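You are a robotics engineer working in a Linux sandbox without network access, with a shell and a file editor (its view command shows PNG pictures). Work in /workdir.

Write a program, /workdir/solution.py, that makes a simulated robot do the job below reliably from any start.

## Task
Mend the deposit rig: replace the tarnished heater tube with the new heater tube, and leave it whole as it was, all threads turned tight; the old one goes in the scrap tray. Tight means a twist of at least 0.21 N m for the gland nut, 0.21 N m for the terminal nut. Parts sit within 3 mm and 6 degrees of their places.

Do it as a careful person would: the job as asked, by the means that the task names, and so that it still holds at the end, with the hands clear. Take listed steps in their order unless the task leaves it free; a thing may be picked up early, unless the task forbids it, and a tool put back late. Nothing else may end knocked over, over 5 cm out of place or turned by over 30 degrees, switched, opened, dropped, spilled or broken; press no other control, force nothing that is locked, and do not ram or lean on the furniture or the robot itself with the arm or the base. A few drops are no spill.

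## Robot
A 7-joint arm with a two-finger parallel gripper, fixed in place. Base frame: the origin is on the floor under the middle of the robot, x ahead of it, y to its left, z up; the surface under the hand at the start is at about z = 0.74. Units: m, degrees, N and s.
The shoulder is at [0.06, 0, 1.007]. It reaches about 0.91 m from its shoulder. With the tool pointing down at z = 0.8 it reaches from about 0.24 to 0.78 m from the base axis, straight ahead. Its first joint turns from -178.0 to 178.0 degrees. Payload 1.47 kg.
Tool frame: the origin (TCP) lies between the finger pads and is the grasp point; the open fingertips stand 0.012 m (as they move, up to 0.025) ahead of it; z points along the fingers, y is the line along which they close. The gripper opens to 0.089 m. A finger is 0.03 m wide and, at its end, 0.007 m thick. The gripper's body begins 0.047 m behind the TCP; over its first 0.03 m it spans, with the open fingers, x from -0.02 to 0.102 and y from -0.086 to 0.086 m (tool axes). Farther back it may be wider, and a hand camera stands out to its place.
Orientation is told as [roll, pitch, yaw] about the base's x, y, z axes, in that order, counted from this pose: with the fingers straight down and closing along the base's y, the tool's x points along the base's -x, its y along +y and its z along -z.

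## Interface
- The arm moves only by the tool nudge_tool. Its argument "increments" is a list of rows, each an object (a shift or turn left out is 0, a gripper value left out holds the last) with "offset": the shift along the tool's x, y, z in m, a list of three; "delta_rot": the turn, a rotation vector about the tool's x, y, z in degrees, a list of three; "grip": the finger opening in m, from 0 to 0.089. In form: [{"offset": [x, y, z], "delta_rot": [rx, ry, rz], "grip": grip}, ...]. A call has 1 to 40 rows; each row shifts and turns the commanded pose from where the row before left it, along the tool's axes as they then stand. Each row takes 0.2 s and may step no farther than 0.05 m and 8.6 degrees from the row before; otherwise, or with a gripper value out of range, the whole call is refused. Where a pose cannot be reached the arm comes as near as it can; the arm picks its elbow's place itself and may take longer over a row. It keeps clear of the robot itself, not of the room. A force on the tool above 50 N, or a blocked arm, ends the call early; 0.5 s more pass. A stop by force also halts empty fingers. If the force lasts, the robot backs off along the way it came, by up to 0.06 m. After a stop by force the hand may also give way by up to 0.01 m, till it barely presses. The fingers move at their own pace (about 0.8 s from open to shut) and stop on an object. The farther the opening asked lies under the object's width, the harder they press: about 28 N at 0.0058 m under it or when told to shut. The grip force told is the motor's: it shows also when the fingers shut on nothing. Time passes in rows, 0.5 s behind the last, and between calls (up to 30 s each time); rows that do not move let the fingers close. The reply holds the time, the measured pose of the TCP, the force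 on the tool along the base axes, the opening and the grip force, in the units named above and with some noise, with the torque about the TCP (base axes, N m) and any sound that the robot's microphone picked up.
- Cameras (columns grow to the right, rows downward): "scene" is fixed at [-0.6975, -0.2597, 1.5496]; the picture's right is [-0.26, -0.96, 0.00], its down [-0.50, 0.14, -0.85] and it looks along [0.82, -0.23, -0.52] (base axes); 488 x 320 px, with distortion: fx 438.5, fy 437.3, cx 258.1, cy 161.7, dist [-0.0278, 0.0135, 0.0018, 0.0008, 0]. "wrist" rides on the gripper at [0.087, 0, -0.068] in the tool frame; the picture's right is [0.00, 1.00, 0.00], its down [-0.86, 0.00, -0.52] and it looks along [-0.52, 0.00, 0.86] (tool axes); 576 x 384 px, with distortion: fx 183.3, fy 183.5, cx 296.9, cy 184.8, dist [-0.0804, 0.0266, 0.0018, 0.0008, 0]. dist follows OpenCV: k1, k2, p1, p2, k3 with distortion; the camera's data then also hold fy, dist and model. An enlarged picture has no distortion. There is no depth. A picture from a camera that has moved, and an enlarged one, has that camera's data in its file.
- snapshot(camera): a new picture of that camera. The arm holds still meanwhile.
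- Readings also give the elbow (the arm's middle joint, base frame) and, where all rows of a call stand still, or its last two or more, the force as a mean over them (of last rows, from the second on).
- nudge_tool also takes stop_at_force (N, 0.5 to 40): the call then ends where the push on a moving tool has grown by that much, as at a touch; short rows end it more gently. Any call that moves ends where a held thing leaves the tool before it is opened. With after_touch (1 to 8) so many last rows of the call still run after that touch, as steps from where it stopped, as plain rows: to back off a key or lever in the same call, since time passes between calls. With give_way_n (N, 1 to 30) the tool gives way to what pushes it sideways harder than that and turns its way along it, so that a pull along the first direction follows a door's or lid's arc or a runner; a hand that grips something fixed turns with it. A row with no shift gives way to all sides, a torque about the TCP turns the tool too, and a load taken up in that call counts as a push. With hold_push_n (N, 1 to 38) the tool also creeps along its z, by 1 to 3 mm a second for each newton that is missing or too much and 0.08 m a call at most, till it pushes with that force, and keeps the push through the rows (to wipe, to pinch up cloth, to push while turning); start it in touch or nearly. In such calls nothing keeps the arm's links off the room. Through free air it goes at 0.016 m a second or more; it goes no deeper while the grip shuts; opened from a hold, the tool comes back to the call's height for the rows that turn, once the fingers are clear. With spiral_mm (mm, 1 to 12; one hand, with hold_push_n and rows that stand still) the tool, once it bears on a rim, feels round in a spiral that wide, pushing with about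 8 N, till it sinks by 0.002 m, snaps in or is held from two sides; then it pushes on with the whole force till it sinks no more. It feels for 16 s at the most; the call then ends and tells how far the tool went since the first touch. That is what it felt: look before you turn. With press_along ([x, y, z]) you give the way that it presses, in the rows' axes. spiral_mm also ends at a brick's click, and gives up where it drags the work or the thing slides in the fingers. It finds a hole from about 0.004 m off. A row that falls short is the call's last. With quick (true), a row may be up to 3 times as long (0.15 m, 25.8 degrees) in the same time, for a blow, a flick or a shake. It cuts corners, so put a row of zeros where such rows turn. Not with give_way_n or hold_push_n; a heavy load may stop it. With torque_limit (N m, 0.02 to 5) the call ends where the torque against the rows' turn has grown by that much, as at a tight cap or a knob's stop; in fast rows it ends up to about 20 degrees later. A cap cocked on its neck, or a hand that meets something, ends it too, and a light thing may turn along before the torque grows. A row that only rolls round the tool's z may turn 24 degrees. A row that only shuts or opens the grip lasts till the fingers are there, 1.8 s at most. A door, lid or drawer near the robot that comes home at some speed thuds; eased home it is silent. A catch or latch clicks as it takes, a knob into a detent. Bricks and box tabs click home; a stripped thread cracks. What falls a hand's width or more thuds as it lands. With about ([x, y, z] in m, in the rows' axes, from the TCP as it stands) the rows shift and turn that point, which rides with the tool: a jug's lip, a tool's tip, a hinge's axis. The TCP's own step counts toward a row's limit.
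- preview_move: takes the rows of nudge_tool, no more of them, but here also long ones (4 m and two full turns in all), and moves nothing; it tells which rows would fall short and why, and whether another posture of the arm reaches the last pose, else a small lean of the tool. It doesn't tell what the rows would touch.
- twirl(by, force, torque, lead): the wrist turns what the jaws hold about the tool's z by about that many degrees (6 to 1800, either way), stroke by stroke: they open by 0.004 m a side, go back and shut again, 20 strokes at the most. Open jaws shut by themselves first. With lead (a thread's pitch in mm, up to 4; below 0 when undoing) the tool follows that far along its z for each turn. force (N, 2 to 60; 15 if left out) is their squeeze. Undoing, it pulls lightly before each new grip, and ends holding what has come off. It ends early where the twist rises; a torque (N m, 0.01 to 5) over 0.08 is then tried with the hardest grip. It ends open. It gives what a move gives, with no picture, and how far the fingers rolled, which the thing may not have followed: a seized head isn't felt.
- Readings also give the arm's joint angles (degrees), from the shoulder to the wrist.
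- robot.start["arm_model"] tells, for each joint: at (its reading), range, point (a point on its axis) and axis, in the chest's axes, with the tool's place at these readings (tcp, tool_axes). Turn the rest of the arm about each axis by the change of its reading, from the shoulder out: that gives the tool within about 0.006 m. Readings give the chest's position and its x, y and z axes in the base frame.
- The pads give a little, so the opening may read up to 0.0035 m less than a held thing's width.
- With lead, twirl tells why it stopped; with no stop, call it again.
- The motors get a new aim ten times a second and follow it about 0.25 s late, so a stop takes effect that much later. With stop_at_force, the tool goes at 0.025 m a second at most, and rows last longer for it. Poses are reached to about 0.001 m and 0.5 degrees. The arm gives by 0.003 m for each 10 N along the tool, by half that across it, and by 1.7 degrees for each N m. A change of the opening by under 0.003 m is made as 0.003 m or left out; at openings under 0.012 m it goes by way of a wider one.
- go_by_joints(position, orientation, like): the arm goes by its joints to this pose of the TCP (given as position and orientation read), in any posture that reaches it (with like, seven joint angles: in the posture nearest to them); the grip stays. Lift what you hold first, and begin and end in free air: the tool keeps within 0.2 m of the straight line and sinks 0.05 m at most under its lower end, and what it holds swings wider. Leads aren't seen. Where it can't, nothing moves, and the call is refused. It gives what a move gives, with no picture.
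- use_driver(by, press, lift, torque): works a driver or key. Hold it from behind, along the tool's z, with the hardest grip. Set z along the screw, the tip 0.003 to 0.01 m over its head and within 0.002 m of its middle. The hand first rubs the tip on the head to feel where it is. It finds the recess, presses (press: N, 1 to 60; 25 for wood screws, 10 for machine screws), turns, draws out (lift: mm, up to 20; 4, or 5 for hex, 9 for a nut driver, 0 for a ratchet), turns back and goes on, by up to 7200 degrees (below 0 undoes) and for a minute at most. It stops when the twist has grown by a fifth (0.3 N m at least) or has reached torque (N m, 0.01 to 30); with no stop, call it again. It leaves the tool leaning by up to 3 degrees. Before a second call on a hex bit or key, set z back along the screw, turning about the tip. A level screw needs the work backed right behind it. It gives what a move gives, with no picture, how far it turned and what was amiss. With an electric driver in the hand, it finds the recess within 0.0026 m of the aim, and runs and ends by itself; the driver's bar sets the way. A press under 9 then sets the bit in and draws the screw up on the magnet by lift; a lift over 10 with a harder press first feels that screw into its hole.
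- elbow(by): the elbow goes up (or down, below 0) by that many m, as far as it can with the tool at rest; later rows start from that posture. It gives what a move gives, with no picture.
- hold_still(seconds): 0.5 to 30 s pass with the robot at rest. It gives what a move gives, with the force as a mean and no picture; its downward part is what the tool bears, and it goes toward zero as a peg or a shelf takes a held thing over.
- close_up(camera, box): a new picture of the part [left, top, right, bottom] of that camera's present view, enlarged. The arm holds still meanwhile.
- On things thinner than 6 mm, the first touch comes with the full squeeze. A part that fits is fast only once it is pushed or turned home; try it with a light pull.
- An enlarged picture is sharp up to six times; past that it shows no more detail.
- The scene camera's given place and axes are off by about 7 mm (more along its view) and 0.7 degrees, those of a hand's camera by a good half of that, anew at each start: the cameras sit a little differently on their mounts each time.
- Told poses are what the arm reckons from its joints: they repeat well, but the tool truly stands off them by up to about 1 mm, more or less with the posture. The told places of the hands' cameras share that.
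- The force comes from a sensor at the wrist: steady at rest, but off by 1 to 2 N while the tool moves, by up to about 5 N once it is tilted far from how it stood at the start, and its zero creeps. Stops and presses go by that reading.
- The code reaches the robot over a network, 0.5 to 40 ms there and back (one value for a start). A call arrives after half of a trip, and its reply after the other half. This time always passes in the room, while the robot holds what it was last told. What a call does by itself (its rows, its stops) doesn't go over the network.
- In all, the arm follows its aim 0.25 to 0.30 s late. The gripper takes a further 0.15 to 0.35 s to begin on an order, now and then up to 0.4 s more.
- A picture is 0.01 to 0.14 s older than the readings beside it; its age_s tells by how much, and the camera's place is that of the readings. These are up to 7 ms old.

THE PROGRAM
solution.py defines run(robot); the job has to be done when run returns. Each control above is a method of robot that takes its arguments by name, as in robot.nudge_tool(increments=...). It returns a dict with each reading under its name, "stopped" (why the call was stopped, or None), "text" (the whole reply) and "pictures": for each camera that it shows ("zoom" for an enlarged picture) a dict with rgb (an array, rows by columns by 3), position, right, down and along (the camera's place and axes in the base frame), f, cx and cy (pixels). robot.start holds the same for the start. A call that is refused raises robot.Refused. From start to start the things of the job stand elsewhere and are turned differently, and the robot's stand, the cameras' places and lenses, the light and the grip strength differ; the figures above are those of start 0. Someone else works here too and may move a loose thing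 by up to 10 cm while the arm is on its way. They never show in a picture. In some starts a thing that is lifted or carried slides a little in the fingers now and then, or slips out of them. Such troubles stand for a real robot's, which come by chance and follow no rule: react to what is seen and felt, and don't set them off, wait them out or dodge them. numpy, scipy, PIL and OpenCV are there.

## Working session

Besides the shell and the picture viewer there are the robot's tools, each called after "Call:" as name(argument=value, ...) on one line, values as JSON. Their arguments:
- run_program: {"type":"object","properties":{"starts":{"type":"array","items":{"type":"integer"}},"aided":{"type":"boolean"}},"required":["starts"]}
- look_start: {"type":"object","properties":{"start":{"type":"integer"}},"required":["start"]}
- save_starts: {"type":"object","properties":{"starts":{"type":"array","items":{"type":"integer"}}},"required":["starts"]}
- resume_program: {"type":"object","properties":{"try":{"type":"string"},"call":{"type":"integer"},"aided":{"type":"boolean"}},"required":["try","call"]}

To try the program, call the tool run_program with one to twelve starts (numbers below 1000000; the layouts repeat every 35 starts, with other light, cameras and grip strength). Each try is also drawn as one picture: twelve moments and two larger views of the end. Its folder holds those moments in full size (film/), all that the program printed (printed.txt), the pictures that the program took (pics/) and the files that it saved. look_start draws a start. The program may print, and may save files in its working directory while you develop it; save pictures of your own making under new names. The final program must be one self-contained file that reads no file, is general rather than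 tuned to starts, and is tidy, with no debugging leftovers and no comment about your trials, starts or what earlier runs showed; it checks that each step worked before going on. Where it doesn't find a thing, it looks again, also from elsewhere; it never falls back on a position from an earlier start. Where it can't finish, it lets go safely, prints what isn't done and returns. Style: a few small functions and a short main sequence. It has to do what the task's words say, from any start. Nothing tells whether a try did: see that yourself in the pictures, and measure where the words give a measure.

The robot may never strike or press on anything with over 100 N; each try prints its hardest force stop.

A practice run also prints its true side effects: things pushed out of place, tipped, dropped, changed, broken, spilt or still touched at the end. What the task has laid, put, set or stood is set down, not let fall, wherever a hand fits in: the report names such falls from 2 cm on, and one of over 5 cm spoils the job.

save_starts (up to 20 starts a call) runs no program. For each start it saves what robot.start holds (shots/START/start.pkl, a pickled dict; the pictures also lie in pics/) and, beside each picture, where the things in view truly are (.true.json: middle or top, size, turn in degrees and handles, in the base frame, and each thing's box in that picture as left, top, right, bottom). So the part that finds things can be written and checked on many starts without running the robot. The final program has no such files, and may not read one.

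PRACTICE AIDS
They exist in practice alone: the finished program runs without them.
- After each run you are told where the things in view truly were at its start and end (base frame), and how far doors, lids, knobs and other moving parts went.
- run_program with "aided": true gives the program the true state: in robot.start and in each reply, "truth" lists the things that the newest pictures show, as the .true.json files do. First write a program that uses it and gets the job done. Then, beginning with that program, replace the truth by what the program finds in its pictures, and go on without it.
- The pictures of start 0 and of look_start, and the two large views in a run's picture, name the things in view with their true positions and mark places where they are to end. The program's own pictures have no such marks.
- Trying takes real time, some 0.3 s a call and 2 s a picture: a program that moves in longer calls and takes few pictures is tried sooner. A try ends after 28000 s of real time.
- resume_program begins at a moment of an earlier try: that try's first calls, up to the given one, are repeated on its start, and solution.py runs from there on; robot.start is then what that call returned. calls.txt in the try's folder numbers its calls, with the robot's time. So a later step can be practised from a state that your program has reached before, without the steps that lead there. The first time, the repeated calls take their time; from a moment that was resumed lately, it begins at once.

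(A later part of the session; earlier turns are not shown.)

```bash
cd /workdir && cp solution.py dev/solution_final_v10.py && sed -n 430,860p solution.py
```

```text
    peaks[:, [0, -1]] = 0
    pick = (peaks * np.exp(-0.5 * (offsets / window) ** 2)).argmax(axis=1)
    return points, pixels + normals * offsets[pick, None], normals, peaks[np.arange(len(pick)), pick]


def refine(view, shape, fit, leeway, frame=LEVEL, pivot=0.0):
    """Draws a fit onto the picture's edges.

    `leeway` is how far it may be off along (mm) and about (degrees) the frame's axes, 0 where it is known. It turns
    about the point of its own z at `pivot`.
    """
    def pose(x):
        x = x * leeway
        axes = Rotation.from_rotvec(frame @ x[3:], degrees=True).as_matrix() @ fit.axes
        return fit.place + frame @ x[:3] / 1000 + pivot * (fit.axes - axes)[:, 2], axes

    def misfit(x, points, pixels, normals, weights):
        place, axes = pose(x)
        return np.r_[x, weights * ((view.project(place + points @ axes.T) - pixels) * normals).sum(axis=1)]

    x = np.zeros(6)
    for window in (6, 4, 3, 2, 2):
        edges = nearest_edges(view, shape, *pose(x), window)
        x = least_squares(misfit, x, args=edges, loss='soft_l1', f_scale=0.7, max_nfev=15).x
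    return Fit(view.score(shape, *pose(x)), *pose(x))


class HandCamera:
    """Takes pictures, and corrects them for how the camera sits on its mount and for its colour cast."""
    PLACE = np.array([0.0865, 0.0, -0.068])
    AXES = Rotation.from_matrix([[0, -0.856, -0.517], [1, 0, 0], [0, -0.517, 0.856]]).as_matrix()

    def __init__(self, arm):
        self.arm = arm
        self.whole = View(arm.robot.start['pictures']['wrist'])
        self.error = np.zeros(6)
        self.white = np.ones(3)

    def pose(self, tcp, axes, error):
        return (tcp + axes @ (self.AXES.T @ self.PLACE + error[:3]),
                axes @ Rotation.from_rotvec(error[3:]).as_matrix())

    def view(self, picture):
        view = View(picture, *self.pose(self.arm.tcp, told_axes(picture), self.error), self.white)
        view.tcp, view.told = self.arm.tcp, told_axes(picture)
        view.tool = view.told @ self.AXES.T
        return view

    def overview(self):
        self.arm.rest()
        return self.view(self.arm.robot.snapshot(camera='wrist')['pictures']['wrist'])

    def balance(self):
        """Measures the colour cast on the grey body of the gripper, at the foot of the picture."""
        grey = np.median(self.overview().rgb[-8:-2, 220:380], axis=(0, 1)) + 8
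        self.white = self.white * grey / grey.mean()

    def look(self, shape, poses, margin):
        """An enlarged picture that takes in a shape in all these poses, with that much room round it."""
        self.arm.rest()
        whole = self.whole
        whole.eye, whole.axes = self.pose(self.arm.tcp, self.arm.axes @ self.AXES, self.error)
        size = np.array(whole.rgb.shape[1::-1])
        points = np.vstack([place + whole.outline(shape, place, axes)[0] @ axes.T for place, axes in poses])
        pixels = np.vstack([whole.project(points + k * margin * way) for way in whole.axes.T[:2] for k in (-1, 1)])
        low, high = np.clip([pixels.min(axis=0), pixels.max(axis=0)], 0, size)
        half = size / 2 * np.clip(((high - low) / size).max(), 1 / 6, 0.9)
        middle = np.clip((low + high) / 2, half, size - half)
        reply = self.arm.robot.close_up(camera='wrist', box=[int(k) for k in (*(middle - half), *(middle + half))])
        return self.view(reply['pictures']['zoom'])

    def sight(self, shape, poses, reach, tint=None, leeway=(2, 2, 0, 0, 0, 3)):
        """Measures a thing that is within `reach` of one of these poses; None if it is not there."""
        view = self.look(shape, poses, reach + 0.003)
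        fit = refine(view, shape, search(view, shape, poses, reach), leeway)
        return fit if fit.score > SEEN and (not tint or view.share(tint, shape, fit) > 0.3) else None

    def calibrate(self, views, shape, place):
        """Finds the mount's error from views of one fixed thing of known height, and returns where that stands."""
        poses = [(place + rise * UP, LEVEL) for rise in np.arange(-0.014, 0.015, 0.002)]
        fits = [refine(view, shape, search(view, shape, poses, 0.028), (15, 15, 15, 1, 1, 0)) for view in views]
        seen = [(view, view.axes.T @ (fit.place - view.eye)) for view, fit in zip(views, fits) if fit.score > CLEAR]

        def misfit(x):
            cameras = [(*self.pose(view.tcp, view.told, x[:6]), local) for view, local in seen]
            gaps = [eye + axes @ local - at_height(x[6:], place[2]) for eye, axes, local in cameras]
            return np.r_[np.ravel(gaps) / 0.0004, x[:3] / 0.004, x[3:6] / 0.007]

        best = least_squares(misfit, np.r_[self.error, place[:2]], x_scale=1e-3, loss='soft_l1')
        if len(seen) < len(views) - 1 or np.abs(best.fun).max() > 4:
            raise Trouble('the views of the rig disagree')
        self.error = best.x[:6]
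        return at_height(best.x[6:], place[2])


def rig_guesses(view):
    """Where the post may stand and how the rig is turned, by the colours of nuts, bar and post: the best first."""
    red, copper, brass = (cv2.dilate(tinted(view.rgb, tint), np.ones((2, 2))) for tint in (RED, COPPER, BRASS))
    steps = np.arange(-0.85, 0.85, 0.004)
    grid = np.stack(np.meshgrid(steps, steps, [0.0]), axis=-1)[:, :, 0]
    places = grid[(sample(red, view.project(grid + 0.91 * UP)) > 0.5) & (np.linalg.norm(grid, axis=2) < 0.9)]
    guesses = []
    for place in places:
        yaws = bearing(place) + np.arange(-75, 76, 5)
        ways = np.array([towards(yaw) for yaw in yaws])[:, None]

        def share(image, spots):
            along, z = np.array(spots).T[:, :, None]
            return sample(image, view.project(place + ways * along + z * UP)).mean(axis=1)

        scores = (share(red, [(0, 0.905), (0, 0.915), (0.008, 0.912), (-0.008, 0.912)])
                  + share(copper, [(k, 0.897) for k in (-0.06, -0.042, -0.028, 0.028, 0.042, 0.06)]) * 2
                  + share(copper, [(0, z) for z in (0.8, 0.82, 0.84, 0.86)])
                  + share(brass, [(-0.055, 0.86), (-0.055, 0.87)]))
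        guesses.append((scores.max(), at_height(place, TABLE), yaws[scores.argmax()]))
    best = []
    for guess in sorted(guesses, key=lambda g: -g[0]):
        if all(apart(guess[1], other[1]) > 0.05 for other in best):
            best.append(guess)
    return best[:3]



# ---------------------------------------------------------------- the things on the bench

SPAN = 0.055                                # from the bore to the post
NECK_TOP = 0.8645
RIG_TOP = 0.915                             # of the tube and the stud
HOLDER_TOP = 0.784
PLATE_TOP = 0.748
TRAY_FLOOR = 0.744
COLUMNS = (                                 # the rig's housing, post and pipes as (along, left, top, radius)
    (0, 0, 0.855, 0.012), (SPAN, 0, 0.905, 0.012), (0, 0.02, 0.83, 0.012), (0, 0.04, 0.85, 0.012),
    (-0.018, 0.04, 0.83, 0.006), (-0.03, 0.04, 0.83, 0.004))


@dataclass(eq=False)
class Part:
    name: str
    shape: object
    tint: object
    size: tuple                             # length, width, height
    waist: float                            # where the fingers take it, above its foot
    hold: float                             # height of the TCP above its foot, for a grip on the rig
    seat: float                             # height of its foot in the whole rig
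    rest: float                             # ... and at most, when it has only been put on
    pitch: float = 0.0                      # of its thread, in mm
    park: float = -0.1                      # how far to the left of the rig it is best laid aside
    home: object = None                     # where its foot belongs
    home_way: object = None                 # ... and the direction of its length there
    place: object = None                    # where its foot was last seen or left
    axes: object = None

    def middle(self):
        return self.place + self.axes[:, 2] * self.size[2] / 2

    def across(self, way):
        """Its size along a direction."""
        return self.size[2 if abs(self.axes[:, 2] @ way) > 0.7 else 1]

    def raised(self):
        """Whether it is on the rig or in the holder."""
        return self.middle()[2] > 0.8

    def in_line(self):
        """Whether it is on the rig, right over its seat."""
        along = self.shape is not BAR or abs(self.axes[:, 0] @ self.home_way) > 0.99
        return self.raised() and along and apart(self.place, self.home) < 0.01

    def seated(self):
        return self.in_line() and abs(self.place[2] - self.seat) < (0.005 if self.shape is TUBE else 0.003)

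    def on_thread(self):
        return self.pitch and self.in_line() and self.place[2] < self.rest + 0.003

    def lying(self, spot, axes):
        """A copy of it that lies on that spot with these axes."""
        middle = spot + replace(self, axes=axes).across(UP) / 2 * UP
        return replace(self, place=middle - axes[:, 2] * self.size[2] / 2, axes=axes)

    def ways_to_lie(self, spot):
        """The poses in which it may come to rest on that spot."""
        if self.shape is BAR:
            ways = [turn('z', yaw) for yaw in range(0, 180, 3)] + [turn('xz', (90, yaw)) for yaw in range(0, 360, 3)]
        elif self.shape is TUBE:
            ways = [turn('yz', (90, yaw)) for yaw in range(0, 180, 2)]
        else:
            ways = [LEVEL, turn('y', 180)] + [turn('yz', (90, yaw)) for yaw in range(0, 360, 10)]
        return [(self.lying(spot, axes).place, axes) for axes in ways]

    def balls(self):
        """The room that it takes, as a row of balls (x, y, z, radius)."""
        length, width, height = self.size
        way = self.axes[:, 0] * (length - width) + self.axes[:, 2] * max(0, height - width)
        return np.array([(*(self.middle() + way * k), width / 2) for k in np.linspace(-0.5, 0.5, 17)])


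def rectangle(length, width):
    return [(x, y) for x in np.linspace(-length / 2, length / 2, 23) for y in np.linspace(-width / 2, width / 2, 11)
            if abs(x) > 0.49 * length or abs(y) > 0.49 * width]


def room_round(part, obstacles):
    """The least gap between a part and the obstacles, as seen from above."""
    own, others = part.balls().T[:, :, None], np.vstack(obstacles).T[:, None]
    return np.min(apart(own, others) - own[3] - others[3])


def awkwardness(tcp, axes, width, obstacles):
    """0 where the hand, open round something that wide, keeps clear of all else and the arm gets there with ease."""
    finger = width / 2 + 0.015
    boxes = [((-0.016, -finger, -0.02), (0.016, finger, FINGERTIPS)),                   # fingers
             ((-0.02, -finger - 0.03, -0.05), (0.02, finger + 0.03, -0.005)),           # knuckles
             ((-0.04, -0.065, -0.09), (0.11, 0.065, -0.047)),                           # body and camera
             ((-0.05, -0.06, -0.18), (0.11, 0.06, -0.09)),                              # flange
             ((-0.11, -0.11, -0.35), (0.11, 0.11, -0.18))]                              # wrist
    low, high = np.array(boxes).transpose(1, 0, 2)[:, :, None]
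    gaps = [0.012 - overreach(tcp + 0.04 * UP, axes), apart(tcp - 0.25 * axes[:, 2], SHOULDER) - 0.22]
    for balls in obstacles:
        local = (balls[:, :3] - tcp) @ axes
        gaps.append(np.min(np.linalg.norm(local - np.clip(local, low, high), axis=2) - balls[:, 3]))
    wound_up = max(0, abs(wrap(camera_side(axes) - bearing(tcp))) - 130)
    return 2 * wound_up + sum(8000 * max(0, 0.012 - gap) + 100000 * max(0, 0.002 - gap) for gap in gaps)


class Bench:
    """What is known of the rig and the things round it."""

    def __init__(self):
        self.nut = Part('terminal nut', NUT, RED, (0.028, 0.028, 0.017), 0.012, 0.028, 0.900, 0.911, 1.25, 0.05)
        self.bar = Part('bus bar', BAR, COPPER, (0.134, 0.022, 0.010), 0.005, 0.0265, 0.890, 0.894, 0, -0.25)
        self.gland = Part('gland nut', GLAND, BRASS, (0.030, 0.030, 0.025), 0.012, 0.033, 0.855, 0.864, 1.5)
        self.bush = Part('insulator bush', BUSH, TEAL, (0.015, 0.015, 0.017), 0.012, 0.035, 0.857, 0.862)
        self.old = Part('tarnished tube', TUBE, None, (0.006, 0.006, 0.161), 0.143, 0.146, 0.754, 0.775)
        self.new = Part('new tube', TUBE, None, (0.006, 0.006, 0.161), 0.143, 0.146, 0.754, 0.775)
        self.parts = [self.nut, self.bar, self.gland, self.bush, self.old, self.new]
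        self.bore = self.yaw = self.tray = self.holder = None

    def set_rig(self, post, bore):
        self.bore, self.yaw = at_height(bore, TABLE), heading(post - bore)
        for part in self.parts:
            part.home = at_height(post if part in (self.nut, self.bar) else bore, part.seat)
            part.home_way = towards(self.yaw)

    def at(self, along, left, z=TABLE):
        """A point told from the bore: along the bar towards the post, and to the left of that."""
        return at_height(self.bore + turn('z', self.yaw) @ [along, left, 0], z)

    def within(self, point, along, left):
        """Whether a point lies in that range along the bar, and no farther than `left` to either side."""
        u, v, _ = (point - self.bore) @ turn('z', self.yaw)
        return along[0] < u < along[1] and abs(v) < left

    def side_for(self, lean):
        """The camera's side at which a hand with that lean gets at the rig."""
        return self.yaw if -40 < lean < 20 else bearing(self.bore) + 145 + 90 * np.sign(lean)

    def sockets(self):
        return [self.holder.place + self.holder.axes @ [along, 0, 0.004] for along in (-0.024, 0.024)]

    def socket_near(self, point):
        return min(self.sockets(), key=lambda socket: apart(socket, point))

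    def over_tray(self, point):
        return (np.abs((point - self.tray.place) @ self.tray.axes)[:2] < (0.107, 0.047)).all()

    def on_floor(self, point):
        """The spot under a point: on the rig's base plate, in the tray or on the table."""
        if self.within(point, (-0.04, 0.1), 0.05):
            return at_height(point, PLATE_TOP)
        return at_height(point, TRAY_FLOOR if self.over_tray(point) else TABLE)

    def obstacles(self, but):
        """All that is in the way, but for one part, each thing as an array of balls (x, y, z, radius)."""
        tray, holder = self.tray, self.holder
        things = [
            [(*self.at(along, left, z), radius) for z in np.arange(0.75, 0.91, 0.006)
             for along, left, top, radius in COLUMNS if z < top],
            [(*self.at(x + 0.03, y, PLATE_TOP - 0.005), 0.003) for x, y in rectangle(0.134, 0.094)],
            [(*(tray.place + tray.axes @ [x, y, 0.018]), 0.004) for x, y in rectangle(0.214, 0.094)],
            [(*(holder.place + holder.axes @ [x, y, z]), 0.008) for x, y in rectangle(0.08, 0.044)
             for z in (0.008, 0.022, 0.036)],
            [(*self.at(0.39, left, 0.83), 0.12) for left in np.arange(-0.3, 0.31, 0.05)]]      # the leaflet
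        return [np.array(thing) for thing in things] + [part.balls() for part in self.parts if part is not but]


# ---------------------------------------------------------------- the hand and what it holds

Plan = namedtuple('Plan', 'cost part tcp axes ready')


def upright_lean(top):
    """The hand's lean at which a held part stands upright, if its top points that way in the tool's frame."""
    return np.degrees(np.arctan2(-top[0], -top[2]))


class Hand:
    """Takes, carries and lets go of parts.

    `offset` and `attitude` are the held part's pose in the tool's frame. `setting` is how the tool has to stand
    to set it down on the table, or None for a tube that can only go back in the holder.
    """

    def __init__(self, arm, camera):
        self.arm, self.camera = arm, camera
        self.part = self.offset = self.attitude = self.width = self.setting = None

    def reach_for(self, part, tcp, axes):
        """Lowers the open fingers round a part."""
        self.arm.grip(part.across(axes[:, 1]) + 0.016)
        self.arm.travel(at_height(tcp, max(tcp[2], RIG_TOP) + 0.03), axes)
        if not self.arm.go(tcp, step=0.01, touch=5) and self.arm.tcp[2] > tcp[2] + 0.007:
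            raise Trouble(f'the fingers met something at the {part.name}')

    def take(self, part, tcp, axes, setting):
        self.reach_for(part, tcp, axes)
        self.arm.grip(0.0)
        self.note(part, setting)

    def note(self, part, setting):
        """Notes how a part sits in the fingers that have closed on it."""
        tool = self.arm.axes
        self.part, self.width, self.setting = part, part.across(tool[:, 1]), setting
        top = tool.T @ part.axes[:, 2]
        self.attitude = turn('x', -90 * np.sign(top[1])) if abs(top[1]) > 0.7 else turn('y', upright_lean(top) + 180)
        middle = tool.T @ (part.middle() - self.arm.tcp) * [1, 0, 1]
        self.offset = middle - self.attitude[:, 2] * part.size[2] / 2
        self.make_sure()

    def holds(self):
        if self.part is None:
            return False
        return -0.003 < self.arm.width - self.width < (0.0015 if self.part.shape is BAR else 0.01)

    def make_sure(self):
        if not self.holds():
            raise Trouble(f'the {self.part.name} is not in the fingers')

    def pose(self):
        return self.arm.tcp + self.arm.axes @ self.offset, self.arm.axes @ self.attitude

    def lean(self):
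        return upright_lean(self.attitude[:, 2])

    def measure(self):
        """Looks how the held part sits in the fingers now; a tube is seen end-on, so it is taken as it was gripped."""
        part, pads = self.part, np.array([0, 0, 0.015])
        if part.shape is TUBE:
            return
        view = self.camera.look(part.shape, [self.pose()], 0.012)
        tool = view.tool
        poses = [(view.tcp + tool @ (pads + turn('y', tilt) @ (self.offset - pads)),
                  tool @ turn('y', tilt) @ self.attitude) for tilt in range(-15, 16, 3)]
        fit = search(view, part.shape, poses, 0.014, tool.T[[0, 2]])
        fit = refine(view, part.shape, fit, (4, 1, 4, 0.3, 3, 0.3), tool, part.waist)
        if fit.score < SEEN:
            raise Trouble(f'the {part.name} is not seen in the fingers')
        self.offset, self.attitude = tool.T @ (fit.place - view.tcp), tool.T @ fit.axes

    def laying(self, spot, side):
        """The plan to set the held part down on that spot, with the camera on that side."""
        axes = turn('z', side) @ self.setting
        part = self.part.lying(spot, axes @ self.attitude)
        return Plan(0, part, part.place - axes @ self.offset, axes, False)

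    def bring(self, foot, axes, **how):
        arrived = self.arm.go(foot - axes @ self.offset, axes, **how)
        self.make_sure()
        return arrived

    def lift(self, height):
        """Draws the held part straight up until its foot is that high; one that is caught is left where it is."""
        rise = height - self.pose()[0][2]
        if rise > 0 and not self.arm.go(self.arm.aim + rise * UP, step=0.01, touch=15):
            name = self.part.name
            self.let_go()
            raise Trouble(f'the {name} does not come up')

    def carry(self, foot, axes):
        hanging = max(0.025, *(-(pose @ self.offset)[2] for pose in (axes, self.arm.aim_axes)))
        self.arm.travel(foot - axes @ self.offset, axes, RIG_TOP + 0.018 + hanging)

    def lower(self, foot, axes):
        """Lowers the held part until it, or a finger, bears on something."""
        if self.bring(foot - 0.015 * UP, axes, step=0.003, touch=3):
            raise Trouble(f'there is nothing under the {self.part.name}')

    def let_go(self):
        """Opens the fingers and draws them up along the part's sides."""
        part, self.part = self.part, None
        part.place, part.axes = self.pose()
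        self.arm.grip(self.arm.width + 0.012)
        closing = self.arm.aim_axes[:, 1]
        self.arm.go(self.arm.aim + 0.04 * (UP - closing * closing[2]), step=0.02)
        self.arm.untwist()


def bite(lean, height):
    """How far towards the camera from the middle of its tip a leaning finger meets something of that height."""
    slope, tip = np.tan(np.radians(abs(lean))) + 1e-6, 0.03 * np.cos(np.radians(lean))
    return np.sign(lean) * max(0, tip + height * slope - height / slope) / 2


def grip_sides(part):
    """The camera's sides at which the fingers can close on a part that lies about."""
    if part.shape is BAR:
        return heading(part.axes[:, 0]) + np.array([0, 180])
    if abs(part.axes[2, 2]) > 0.7:
        return np.arange(0, 360, 15)
    return heading(part.axes[:, 2]) + np.arange(0, 360, 180 if part.shape is TUBE else 30)


def grips(part, floor, for_rig):
    """The ways to take a part that lies on that floor. A ready one lets it be put on the rig without a regrip."""
    top = part.axes[:, 2]
    shifts = np.linspace(-1, 1, 7) * max(0.0105, max(part.size) / 2 - 0.012)
    gap = -0.001 if part.shape is TUBE else 0.0045 if part.shape is BUSH and top[2] > 0.7 else 0.0015
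    for side, lean, shift in product(grip_sides(part), (0, 8, 17, -17, 30, -30, -45), shifts):
        axes, way = hand(side, lean), towards(side)
        if part.shape is TUBE and shift * (top @ way) < 0:
            part = part.lying(floor, part.axes @ turn('y', 180))
            top = part.axes[:, 2]
        off_waist = abs(shift - (part.waist - part.size[2] / 2) * (top @ way))
        if max(part.size) < 0.05 and off_waist > 0.0125 - 0.0002 * abs(lean):
            continue
        on_rig = upright_lean(axes.T @ top)
        ready = (for_rig and abs(top @ axes[:, 1]) < 0.1 and off_waist < 0.024
                 and abs(on_rig) < (20 if part.shape is BAR else 76))
        if ready:
            cost = abs(lean) + on_rig / 10 + 2000 * off_waist
        elif top[2] < -0.7:
```

```bash
cd /workdir && sed -n 860,1289p solution.py
```

```text
        elif top[2] < -0.7:
            cost = 150 + abs(lean - 8) + 2000 * abs(shift - 0.007)
        else:
            cost = 150 + abs(lean) + 500 * abs(shift) + 60 * abs((top @ way) * (top @ axes[:, 1]))
        back = bite(lean, part.across(UP) / 2 - gap) if not ready or abs(lean) > 20 else 0
        tips = at_height(part.middle() + (shift - back) * way, floor[2] + gap + 0.015 * abs(axes[2, 0]))
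        yield Plan(cost, part, tips - FINGERTIPS * axes[:, 2], axes, ready)


def setting_for(part, axes):
    """How the tool is to stand to set a part down: as it took it, or so that one on its head or edge topples."""
    if part.axes[2, 2] < -0.7:
        return hand(0, -62)
    if part.shape is BAR and part.axes[2, 2] < 0.7:
        return hand(0) @ turn('x', 35)
    return turn('z', -camera_side(axes)) @ axes


# ---------------------------------------------------------------- finding things

class Finder:
    """Looks for things with the hand camera and notes them on the bench."""

    def __init__(self, arm, camera, bench):
        self.arm, self.camera, self.bench = arm, camera, bench

    def rig_candidates(self):
        """Where the post may stand, and the rig's yaw: first by the start's pictures, then by looking round."""
        guesses = [g for picture in self.arm.robot.start['pictures'].values() for g in rig_guesses(View(picture))]
        spots = [place for score, place, _ in sorted(guesses, key=lambda g: -g[0]) if score > 3]
        for spot in spots + [SHOULDER + 0.55 * towards(side) for side in (0, -45, 45, -90, 90)]:
            self.arm.unfold(at_height(spot - 0.1 * towards(bearing(spot)), 1.1))
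            self.camera.balance()
            for score, place, yaw in rig_guesses(self.camera.overview()):
                if score > 2:
                    yield at_height(place, self.bench.nut.seat), yaw

    def rig(self):
        for post, yaw in self.rig_candidates():
            self.arm.go(at_height(post, 1.04), hand(bearing(post)))
            poses = [(post + rise * UP, LEVEL) for rise in (-0.008, 0, 0.008)]
            nut = self.camera.sight(NUT, poses, 0.03, RED, (15, 15, 15, 0, 0, 0))
            if nut:
                return self.measure_rig(at_height(nut.place, post[2]), yaw)
        raise Trouble('the rig was not found')

    def measure_rig(self, post, yaw):
        """Calibrates the camera on the terminal nut, and takes the rig's place and yaw from nut and bar."""
        arm, camera, bench = self.arm, self.camera, self.bench
        views = []
        for side, z in ((0, 1.02), (-100, 1.02), (-100, 0.95), (0, 0.95), (100, 0.95), (100, 1.02)):
            arm.go(at_height(post, z), hand(bearing(post) + side))
            views.append(camera.look(NUT, [(post, LEVEL)], 0.02))
        post = camera.calibrate(views, NUT, post)
        poses = [(at_height(post, bench.bar.seat), turn('z', yaw + k)) for k in range(-30, 31, 2)]
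        bar = camera.sight(BAR, poses, 0.002, COPPER)
        if not bar:
            raise Trouble('the bus bar was not found')
        bench.set_rig(post, post - SPAN * bar.axes[:, 0])
        for part in bench.parts:
            part.place, part.axes = part.home, bar.axes

    def tray(self, setting=hand(0)):
        """Looks for the tray near where it was or should be, and then farther round."""
        bench = self.bench
        _, place, axes = bench.tray or (0, bench.at(0.04, -0.25), turn('z', bench.yaw - 90))
        for along, left, reach, spread in ((0, -0.15, 0.01, 3), (0, -0.15, 0.12, 45), (-0.08, -0.22, 0.12, 90)):
            self.arm.travel(bench.at(along, left, 1.0), turn('z', bench.yaw - 90) @ setting)
            poses = [(place, turn('z', k) @ axes) for k in range(-spread, spread + 1, 3)]
            tray = self.camera.sight(TRAY, poses, reach)
            if tray and tray.score > CLEAR:
                bench.tray = tray
                return
        raise Trouble('the scrap tray was not found')

    def holder(self):
        """Finds the holder, and tells whether the new tube stands in it."""
        bench = self.bench
        for along, left in ((0.02, 0.14), (-0.1, 0.25), (0.1, 0.25)):
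            self.arm.travel(bench.at(along, left, 1.04), hand(bench.yaw), 1.04)
            for patch in self.camera.overview().patches(BLUE, TABLE + 0.03, 0.008):
                if apart(patch, bench.at(0.05, 0.15)) > 0.3:
                    continue
                self.arm.go(at_height(patch, TRAVEL), hand(bearing(patch)))
                poses = [(at_height(patch, TABLE), turn('z', yaw)) for yaw in range(0, 180, 4)]
                holder = self.camera.sight(HOLDER, poses, 0.025, BLUE)
                if holder:
                    bench.holder = holder
                    return self.sight(bench.new, TUBE_TOP, [(socket, LEVEL) for socket in bench.sockets()], 0.006)
        raise Trouble('the holder was not found')

    def sight(self, part, shape, poses, reach, leeway=(2, 2, 0, 0, 0, 0)):
        """Looks for a part near these poses, and notes where it is."""
        fit = self.camera.sight(shape, poses, reach, part.tint, leeway)
        if fit:
            part.place, part.axes = fit.place, fit.axes
        return fit

    def on_rig(self, part):
        """Looks whether a part is on the rig, seated or higher up."""
        shape, highest = (TUBE_TOP, 0.8) if part.shape is TUBE else (part.shape, RIG_TOP + 0.002)
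        leeway = (0.5, 0.5, 2, 0, 0, 2) if part.shape is BAR else (2, 2, 2, 0, 0, 0)
        for low, high in ((part.seat - 0.003, part.rest + 0.002), (part.rest, highest)):
            self.arm.travel(at_height(part.home, max(0.95, high + part.size[2] + 0.03)), hand(self.bench.yaw))
            poses = [(at_height(part.home, z), turn('z', self.bench.yaw)) for z in np.arange(low, high, 0.002)]
            fit = self.sight(part, shape, poses, 0.003, leeway)
            if fit:
                part.place = at_height(fit.place, max(fit.place[2], part.seat))
                return fit._replace(place=part.place)
        return None

    def askew(self, part):
        """Looks whether a part has stayed amiss on the rig: tilted on the tube, turned on the stud or on the bar."""
        self.arm.travel(self.bench.at(-0.04, 0, TRAVEL), hand(self.bench.yaw))
        ways = {GLAND: product([0], (0.9, 0.906), (30, 45, 60), range(0, 360, 15)),
                BAR: product([SPAN], (0.89, 0.9, 0.91), [0], range(0, 180, 2)),
                NUT: product((0.02, 0.028, 0.036, *np.arange(0.072, 0.125, 0.008)), [part.seat], [0], [0])}
        poses = [(self.bench.at(along, 0, z), turn('yz', angles)) for along, z, *angles in ways[part.shape]]
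        return self.sight(part, part.shape, poses, 0.008, (3, 3, 3, 8, 8, 8))

    def near(self, part, point, side):
        """Looks whether a part lies near that point, any way up; again while it is off the middle of the search."""
        self.arm.travel(at_height(point, TRAVEL), hand(self.bench.yaw + side))
        for _ in range(5):
            fit = self.sight(part, part.shape, part.ways_to_lie(self.bench.on_floor(point)), 0.02, (3, 3, 1, 1, 1, 5))
            if not fit or apart(part.middle(), point) < 0.012:
                break
            point = part.middle()
        return fit

    def which_end(self, part):
        """Looks into an end of a nut that lies on its side, to tell its top from its foot."""
        outwards = np.sign(part.axes[:, 2] @ towards(bearing(part.place))) or 1
        side, spot = heading(outwards * part.axes[:, 2]), self.bench.on_floor(part.middle())
        self.arm.travel(at_height(spot + 0.08 * towards(side), TRAVEL), hand(side))
        poses = [(part.lying(spot, axes).place, axes) for axes in (part.axes, part.axes @ turn('y', 180))]
        self.sight(part, part.shape, poses, 0.004, (3, 3, 1, 1, 1, 5))

    def hints(self, part, spot, side):
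        """Looks over the bench round that spot for what might be the part."""
        bench = self.bench
        self.arm.untwist()
        self.arm.travel(at_height(spot, 1.0), hand(bench.yaw + side))
        view = self.camera.overview()
        if part.shape is TUBE:
            hints = [hint for hint in view.streaks(TABLE + 0.003, part.size[2])
                     if part is bench.old or apart(hint, bench.old.middle()) > 0.03]
        else:
            hints = view.patches(part.tint, TABLE + 0.01, part.size[0] * part.size[1])
        hints = [hint for hint in hints if apart(hint, spot) < 0.3 and bench.within(hint, (-0.32, 0.26), 0.6)]
        return hints[:4]

    def sightings(self, part):
        """Looks for a part on the rig and where it was last known to be, the nearer first, then all over the bench."""
        bench, last = self.bench, part.middle()
        at_rig = apart(last, part.home) < 0.04
        looks = [] if part is bench.old and bench.new.seated() else [partial(self.on_rig, part)]
        if at_rig and part.shape in (GLAND, BAR, NUT):
            looks.append(partial(self.askew, part))
        if not part.raised():
            looks.insert(len(looks) if at_rig else 0, partial(self.near, part, last, -90 if part.shape is TUBE else 0))
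        for look in looks:
            yield look()
        spots = [bench.at(*spot) for spot in ((-0.14, -0.1), (0.03, -0.3), (-0.08, 0.22), (0.08, 0))]
        for spot, side in product([last] + spots, (-90, 90)):
            for hint in self.hints(part, spot, side):
                yield self.near(part, hint, side)

    def part(self, part):
        """Finds a part that may have been moved or may have fallen; a long one that lies about is easily mistaken."""
        best = Fit(0, part.place, part.axes)
        for fit in filter(None, self.sightings(part)):
            score = fit.score - (0.08 if part.shape in (BAR, TUBE) and not part.raised() else 0)
            if score > best.score:
                best = fit._replace(score=score)
            if score > CLEAR:
                break
        _, part.place, part.axes = best
        if not best.score:
            raise Trouble(f'the {part.name} was not found')
        if part.pitch and abs(part.axes[2, 2]) < 0.7:
            self.which_end(part)


# ---------------------------------------------------------------- the job

class Job:
    def __init__(self, robot):
        self.arm = Arm(robot)
        self.camera = HandCamera(self.arm)
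        self.bench = Bench()
        self.hand = Hand(self.arm, self.camera)
        self.find = Finder(self.arm, self.camera, self.bench)
        self.tried = []

    def easiest(self, plans, obstacles):
        """The plan with the most room for the hand, and if possible one that has not been tried before."""
        def cost(plan):
            tried = sum(apart(plan.tcp, old.tcp) < 0.006 and np.abs(plan.axes - old.axes).max() < 0.2
                        for old in self.tried)
            swing = abs(wrap(camera_side(plan.axes) - self.bench.yaw))
            return (plan.cost + 200 * tried + swing / 20
                    + awkwardness(plan.tcp, plan.axes, plan.part.across(plan.axes[:, 1]), obstacles))
        plan = min(plans, key=cost)
        self.tried.append(plan)
        return plan

    # ------------------------------------------------------------ taking and setting down

    def unscrew(self, part):
        """Turns a nut off its thread and holds it; at the thread's very end it may not turn, but can be lifted."""
        self.hand.reach_for(part, part.place + part.hold * UP, hand(self.bench.yaw))
        stop = self.arm.twirl(by=-600, lead=-part.pitch)
        part.place = at_height(part.place, self.arm.tcp[2] - part.hold)
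        if 'come off' not in stop:
            if part.place[2] < part.rest - 0.006:
                raise Trouble(f'the {part.name} has not come off its thread')
            self.arm.grip(0.0)
        self.hand.note(part, hand(0))

    def tighten(self, part):
        if not (self.find.on_rig(part) and part.on_thread()):
            raise Trouble(f'the {part.name} is not on its thread')
        self.hand.reach_for(part, at_height(part.home, part.place[2] + part.hold), hand(self.bench.yaw))
        if 'torque asked for' not in self.arm.twirl(by=600, lead=part.pitch, torque=0.3):
            raise Trouble(f'the {part.name} has not come tight')

    def take_from_rig(self, part):
        if part.on_thread():
            self.unscrew(part)
        elif part.shape is TUBE:
            axes = hand(self.bench.side_for(60), 60)
            self.hand.take(part, part.place + part.waist * UP - 0.018 * axes[:, 2], axes, hand(0, -30))
        else:
            top, yaw = part.axes[:, 2], self.bench.yaw
            way = part.axes[:, 0] if part.shape is BAR else top if top[2] < 0.95 else part.home_way
            side = yaw + wrap(2 * (heading(way) - yaw)) / 2
            self.hand.take(part, part.middle() + (part.hold - part.size[2] / 2) * UP, hand(side), hand(0))
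        self.hand.lift(RIG_TOP + 0.015)

    def take_from_holder(self, tube):
        """Takes the tube, which may lean in its socket, with the hand as upright as the arm's reach allows."""
        top, socket = tube.place + tube.size[2] * UP, self.bench.socket_near(tube.place)
        if apart(top, socket) > 0.002:
            tube.place, tube.axes = socket, Rotation.from_rotvec(np.cross(UP, top - socket) / tube.size[2]).as_matrix()
        tcp = tube.place + tube.hold * tube.axes[:, 2]
        leans = [hand(bearing(tcp), lean) for lean in range(0, -31, -3)]
        self.hand.take(tube, tcp, min(leans, key=lambda axes: max(0, overreach(tcp + 0.055 * UP, axes))), None)
        self.hand.lift(HOLDER_TOP + 0.012)

    def take_from_table(self, part):
        """Takes a part that lies about, and tells whether it can go on the rig as it is held."""
        bench = self.bench
        obstacles = bench.obstacles(part)
        for_rig = part is not bench.old and (part.shape is not TUBE or room_round(part, obstacles) > 0.004)
        plan = self.easiest(grips(part, bench.on_floor(part.middle()), for_rig), obstacles)
        part.place, part.axes = plan.part.place, plan.part.axes
        self.hand.take(part, plan.tcp, plan.axes, setting_for(part, plan.axes))
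        self.hand.lift(self.hand.pose()[0][2] + 0.02)
        return plan.ready

    def set_down(self):
        """Sets the held part on a free spot of the table; if on its side, then not pointing at the rig."""
        bench, held = self.bench, self.hand
        obstacles, now, plans = bench.obstacles(held.part), camera_side(self.arm.aim_axes), []
        for along, left, swing in product((-0.14, -0.2), np.arange(-0.38, 0.25, 0.035), range(-135, 181, 45)):
            plan = held.laying(bench.at(along, left), now + swing)
            cramped = max(0, 0.04 - room_round(plan.part, obstacles))
            wound_up = max(0, abs(self.arm.roll_after(plan.tcp, swing)) - 150)
            far = 100 * apart(plan.tcp, bench.at(-0.1, held.part.park))
            pointing = 40 * abs(plan.part.axes[:, 2] @ towards(bench.yaw))
            plans.append(plan._replace(cost=far + pointing + abs(swing) / 10 + 10000 * cramped + 10 * wound_up))
        plan = self.easiest(plans, obstacles)
        held.carry(plan.part.place + 0.035 * UP, plan.axes)
        held.lower(plan.part.place, plan.axes)
        held.let_go()

    def fetch(self, part):
        """Ends with the part in the hand, ready to be put on; one that lies badly is first laid out better."""
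        for _ in range(6):
            if part.raised():
                return self.take_from_rig(part)
            if self.take_from_table(part):
                return
            self.set_down()
            self.find.part(part)
        raise Trouble(f'the {part.name} could not be taken upright')

    def put_on(self, mouth, seat):
        """Lowers the held part past the mouth, where it enters, towards its seat, and leaves it where it rests."""
        held, part = self.hand, self.hand.part
        side = self.bench.side_for(held.lean())
        held.carry(mouth + 0.018 * UP, hand(side, held.lean()))
        held.measure()
        axes = hand(side, held.lean())
        held.bring(mouth + 0.004 * UP, axes)
        entered = min(part.rest + 0.015 * abs(axes[2, 0]), mouth[2] - 0.003)
        for again in range(5):
            if again:
                self.arm.feel()
            foot = held.pose()[0]
            if apart(foot, mouth) > 0.006:
                break
            held.lower(seat if foot[2] < mouth[2] - 0.005 else at_height(foot, seat[2]), axes)
            if held.pose()[0][2] < entered:
                return held.let_go()
        raise Trouble(f'the {part.name} does not go on')

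    def lay_in_tray(self):
        bench, held = self.bench, self.hand
        self.find.tray(held.setting)
        plan = held.laying(at_height(bench.tray.place, TRAY_FLOOR), heading(bench.tray.axes[:, 0]))
        for height in (0.1, 0.035):
            held.bring(plan.part.place + height * UP, plan.axes)
        held.lower(plan.part.place, plan.axes)
        held.let_go()

    def in_tray(self, tube):
        """Looks for the tube, and tells whether both its ends lie in the tray."""
        self.find.part(tube)
        if tube.raised():
            return False
        self.find.tray()
        return all(self.bench.over_tray(tube.middle() + k * tube.axes[:, 2]) for k in (-0.078, 0.078))

    def free_hand(self):
        """Puts away what is still held after a mishap, or notes that it is lost, and brings the hand up."""
        arm, bench, held = self.arm, self.bench, self.hand
        arm.rest()
        if held.holds():
            held.lift(RIG_TOP + 0.015 if bench.within(arm.tcp, (-0.04, 0.1), 0.04) else held.pose()[0][2] + 0.005)
            arm.untwist()
            if held.setting is None:
                socket = bench.socket_near(SHOULDER)
                self.put_on(at_height(socket, HOLDER_TOP), socket)
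            else:
                self.set_down()
        elif held.part:
            fallen = held.part.lying(bench.on_floor(arm.tcp), turn('y', 90))
            held.part.place, held.part.axes, held.part = fallen.place, fallen.axes, None
        arm.grip(min(arm.width + 0.016, 0.06))
        arm.go(at_height(arm.aim, max(arm.aim[2], TRAVEL)))
        arm.untwist()

    # ------------------------------------------------------------ the steps

    def survey(self):
        if self.bench.bore is None:
            self.find.rig()
        self.find.tray()
        if not self.find.holder():
            raise Trouble('the new tube was not found')

    def take_off(self, part):
        bench = self.bench
        self.find.part(part)
        if part.pitch and part.seated():
            part.home = at_height(part.place, part.seat)
            bench.set_rig(bench.nut.home, bench.gland.home)
        if part.raised():
            self.take_from_rig(part)
            self.set_down()

    def scrap_old_tube(self):
        tube = self.bench.old
        if not self.in_tray(tube):
            (self.take_from_rig if tube.raised() else self.take_from_table)(tube)
            self.lay_in_tray()
            if not self.in_tray(tube):
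                raise Trouble('the tarnished tube is not in the tray')

    def fit_new_tube(self):
        tube = self.bench.new
        if self.find.holder():
            self.take_from_holder(tube)
        else:
            self.find.part(tube)
            if tube.seated():
                return
            self.fetch(tube)
        self.put_on(at_height(tube.home, NECK_TOP), tube.home)
        if not (self.find.on_rig(tube) and tube.seated()):
            raise Trouble('the new tube is not seated')

    def put_back(self, part):
        self.find.part(part)
        if not part.seated():
            self.fetch(part)
            self.put_on(at_height(part.home, RIG_TOP), part.home)
        if part.pitch:
            self.tighten(part)
        if not (self.find.on_rig(part) and part.seated()):
            raise Trouble(f'the {part.name} is not seated')


def steps(job):
    bench = job.bench
    parts = [bench.nut, bench.bar, bench.gland, bench.bush]
    return ([('find the rig, the tray and the new tube', job.survey)]
            + [(f'take off the {part.name}', partial(job.take_off, part)) for part in parts]
            + [('put the tarnished tube in the scrap tray', job.scrap_old_tube), ('fit the new tube', job.fit_new_tube)]
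            + [(f'put back the {part.name}', partial(job.put_back, part)) for part in reversed(parts)]
            + [('check that the tarnished tube is still in the tray', job.scrap_old_tube)])


def attempt(job, step):
    """Tries a step a few times; True once it has worked."""
    job.tried.clear()
    for again in range(TRIES):
        try:
            if again:
                job.free_hand()
            step()
            return True
        except (Trouble, job.arm.robot.Refused) as trouble:
            print(f'Mishap: {trouble}.')
    return False


def run(robot):
    job = Job(robot)
    todo = steps(job)
    for done, (name, step) in enumerate(todo):
        if not attempt(job, step):
            print('Not done:', '; '.join(name for name, _ in todo[done:]))
            break
    else:
        print('The rig is mended.')
    if not attempt(job, job.free_hand):
        print('Not done: bring the hand clear')
```

View /workdir/runs/044_start28/film.png

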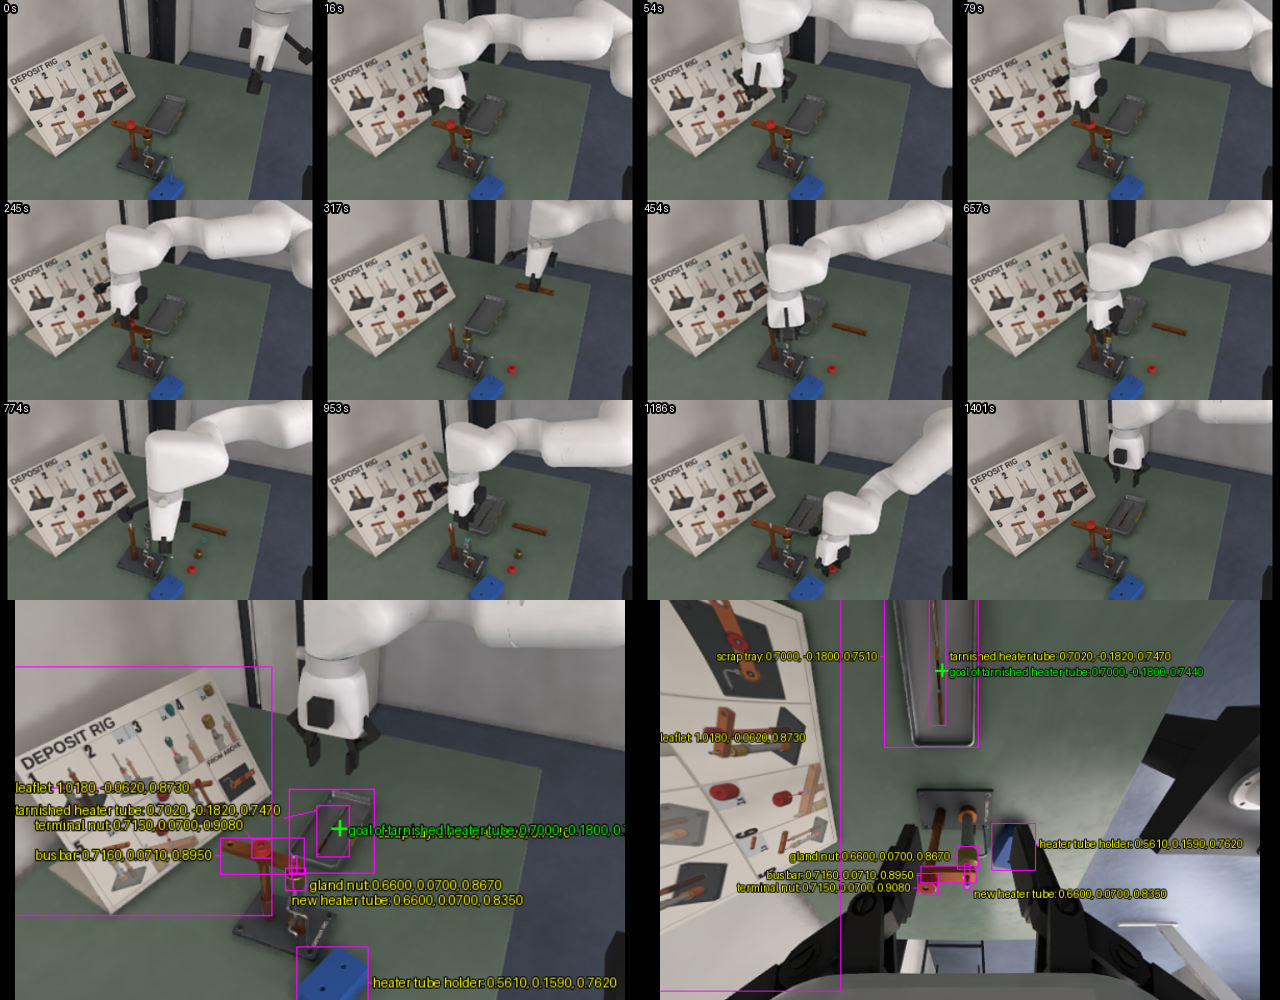

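```bash
cd /workdir && head -20 runs/044_start25/calls.txt; for s in 25 26 28; do echo "== $s"; grep -n "twirl\|go_by" runs/044_start$s/calls.txt | tr '\n' ';' | cut -c1-1500; echo; done; for s in $(seq 20 31); do cmp runs/044_start$s/solution.py solution.py; done
```

```text
1 3.7 s go_by_joints
2 4.7 s hold_still
3 4.7 s snapshot
4 5.7 s hold_still
5 5.7 s snapshot
6 7.3 s nudge_tool
7 8.3 s hold_still
8 8.3 s close_up
9 10.0 s nudge_tool
10 11.0 s hold_still
11 11.0 s close_up
12 14.3 s nudge_tool
13 15.3 s hold_still
14 15.3 s close_up
15 16.5 s nudge_tool
16 17.5 s hold_still
17 17.5 s close_up
18 20.7 s nudge_tool
19 21.7 s hold_still
20 21.7 s close_up
== 25
1:1 3.7 s go_by_joints;50:50 141.9 s twirl;52:52 192.5 s twirl;54:54 254.1 s twirl;56:56 291.9 s twirl;87:87 398.2 s twirl;89:89 448.7 s twirl;91:91 496.0 s twirl;217:217 767.9 s twirl;219:219 810.4 s twirl;221:221 846.2 s twirl;279:279 991.7 s twirl;281:281 1033.5 s twirl;283:283 1074.5 s twirl;285:285 1113.0 s twirl;

== 26
1:1 3.7 s go_by_joints;50:50 132.0 s twirl;52:52 183.3 s twirl;54:54 232.3 s twirl;56:56 264.2 s twirl;86:86 369.1 s twirl;88:88 422.1 s twirl;90:90 455.5 s twirl;245:245 765.7 s twirl;247:247 806.5 s twirl;249:249 841.5 s twirl;319:319 1013.5 s twirl;321:321 1054.3 s twirl;323:323 1104.0 s twirl;325:325 1142.0 s twirl;

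== 28
1:1 3.7 s go_by_joints;50:50 133.4 s twirl;52:52 185.4 s twirl;54:54 245.4 s twirl;56:56 282.6 s twirl;88:88 400.4 s twirl;90:90 453.6 s twirl;92:92 504.8 s twirl;94:94 574.6 s twirl;109:109 657.0 s twirl;111:111 666.8 s twirl;296:296 1042.9 s twirl;298:298 1085.1 s twirl;300:300 1119.8 s twirl;352:352 1251.5 s twirl;354:354 1292.7 s twirl;356:356 1343.5 s twirl;358:358 1382.1 s twirl;
```

View /workdir/runs/044_start26/film.png

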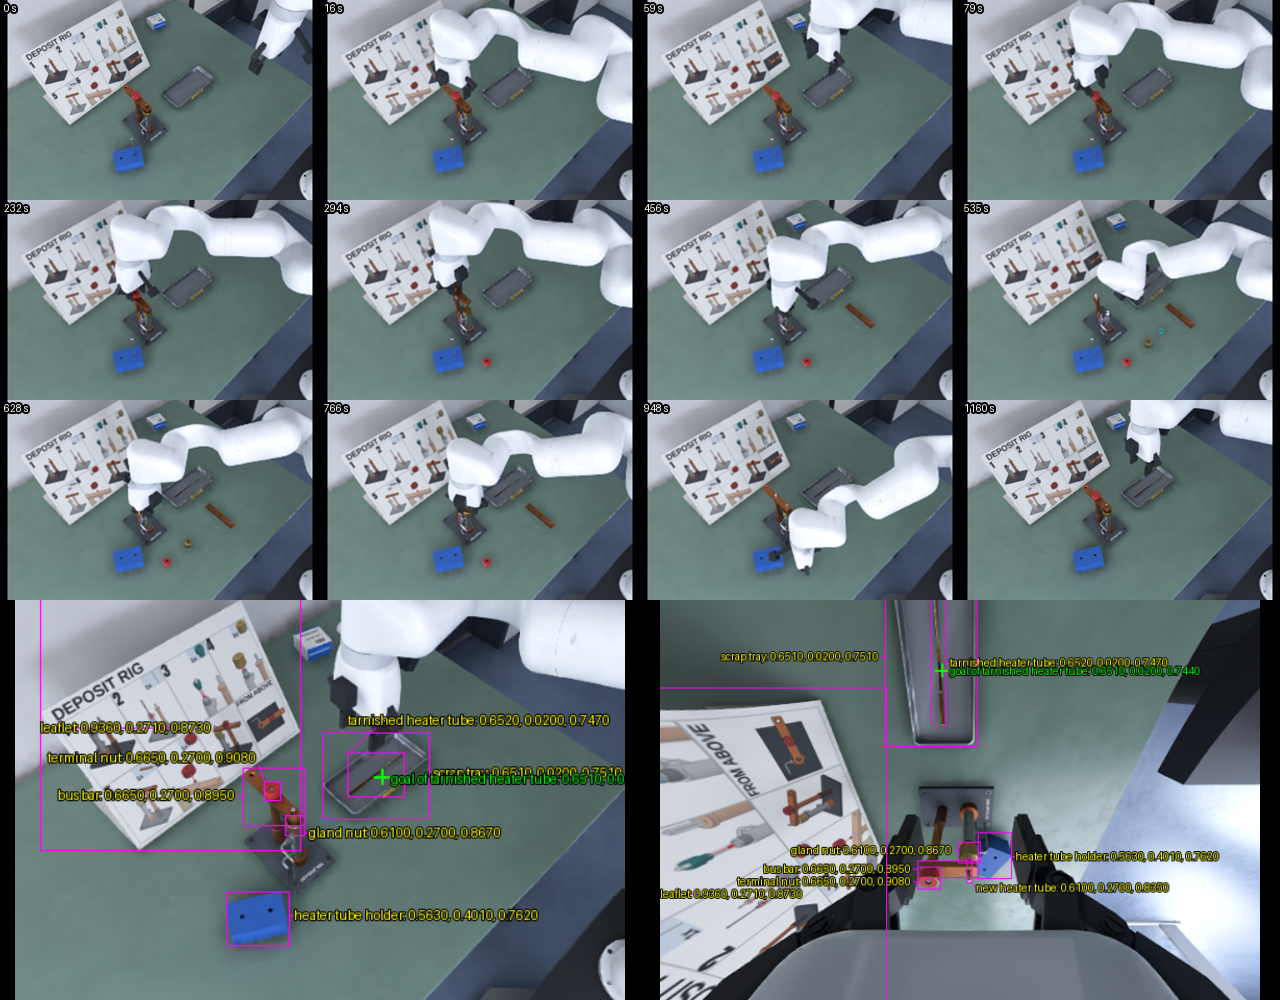

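View /workdir/runs/044_start25/film.png

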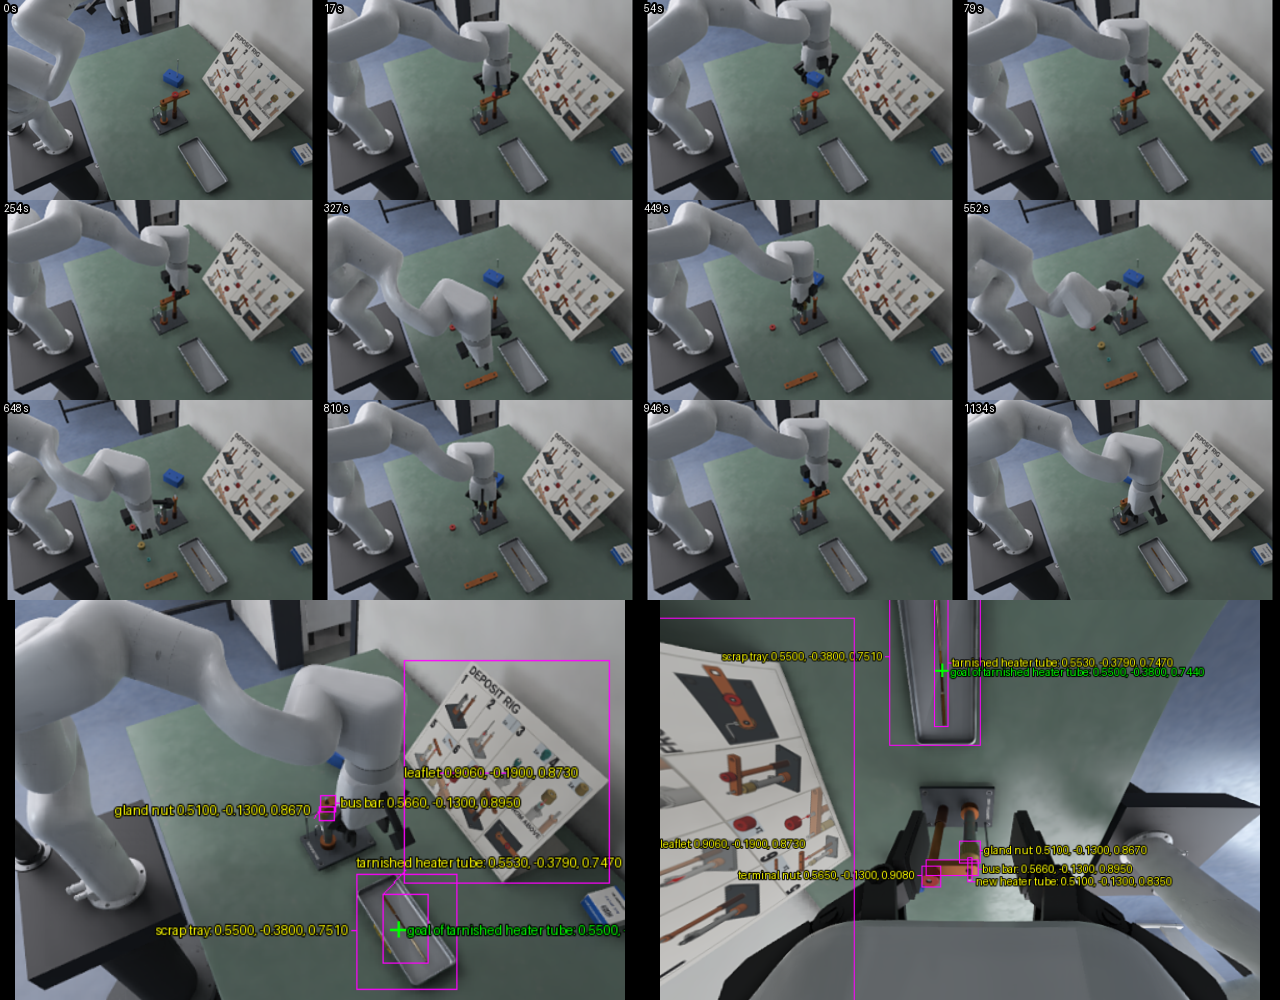

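```bash
cd /workdir && cmp solution.py dev/solution_final_v10.py && cat > solution.py <<'EOF'
def run(robot):
    print('last reply:', robot.start['stopped'])
    r = robot.nudge_tool(increments=[{'grip': 0.0}])
    r = robot.hold_still(seconds=0.5)
    print('gripped', r['grip_width'], 'yaw', r['orientation'][2], 'torque', r['wrist_torque'])
    for k in range(10):
        robot.nudge_tool(increments=[{'delta_rot': [0, 0, 0.7]}])
        r = robot.hold_still(seconds=0.5)
        print(k, 'yaw', r['orientation'][2], 'torque z', r['wrist_torque'][2])
        if abs(r['wrist_torque'][2]) >= 0.25:
            break
    robot.nudge_tool(increments=[{'grip': 0.045}])
    robot.nudge_tool(increments=[{'offset': [0, 0, -0.03]}] * 2)
EOF
```

```text
(no output)
```

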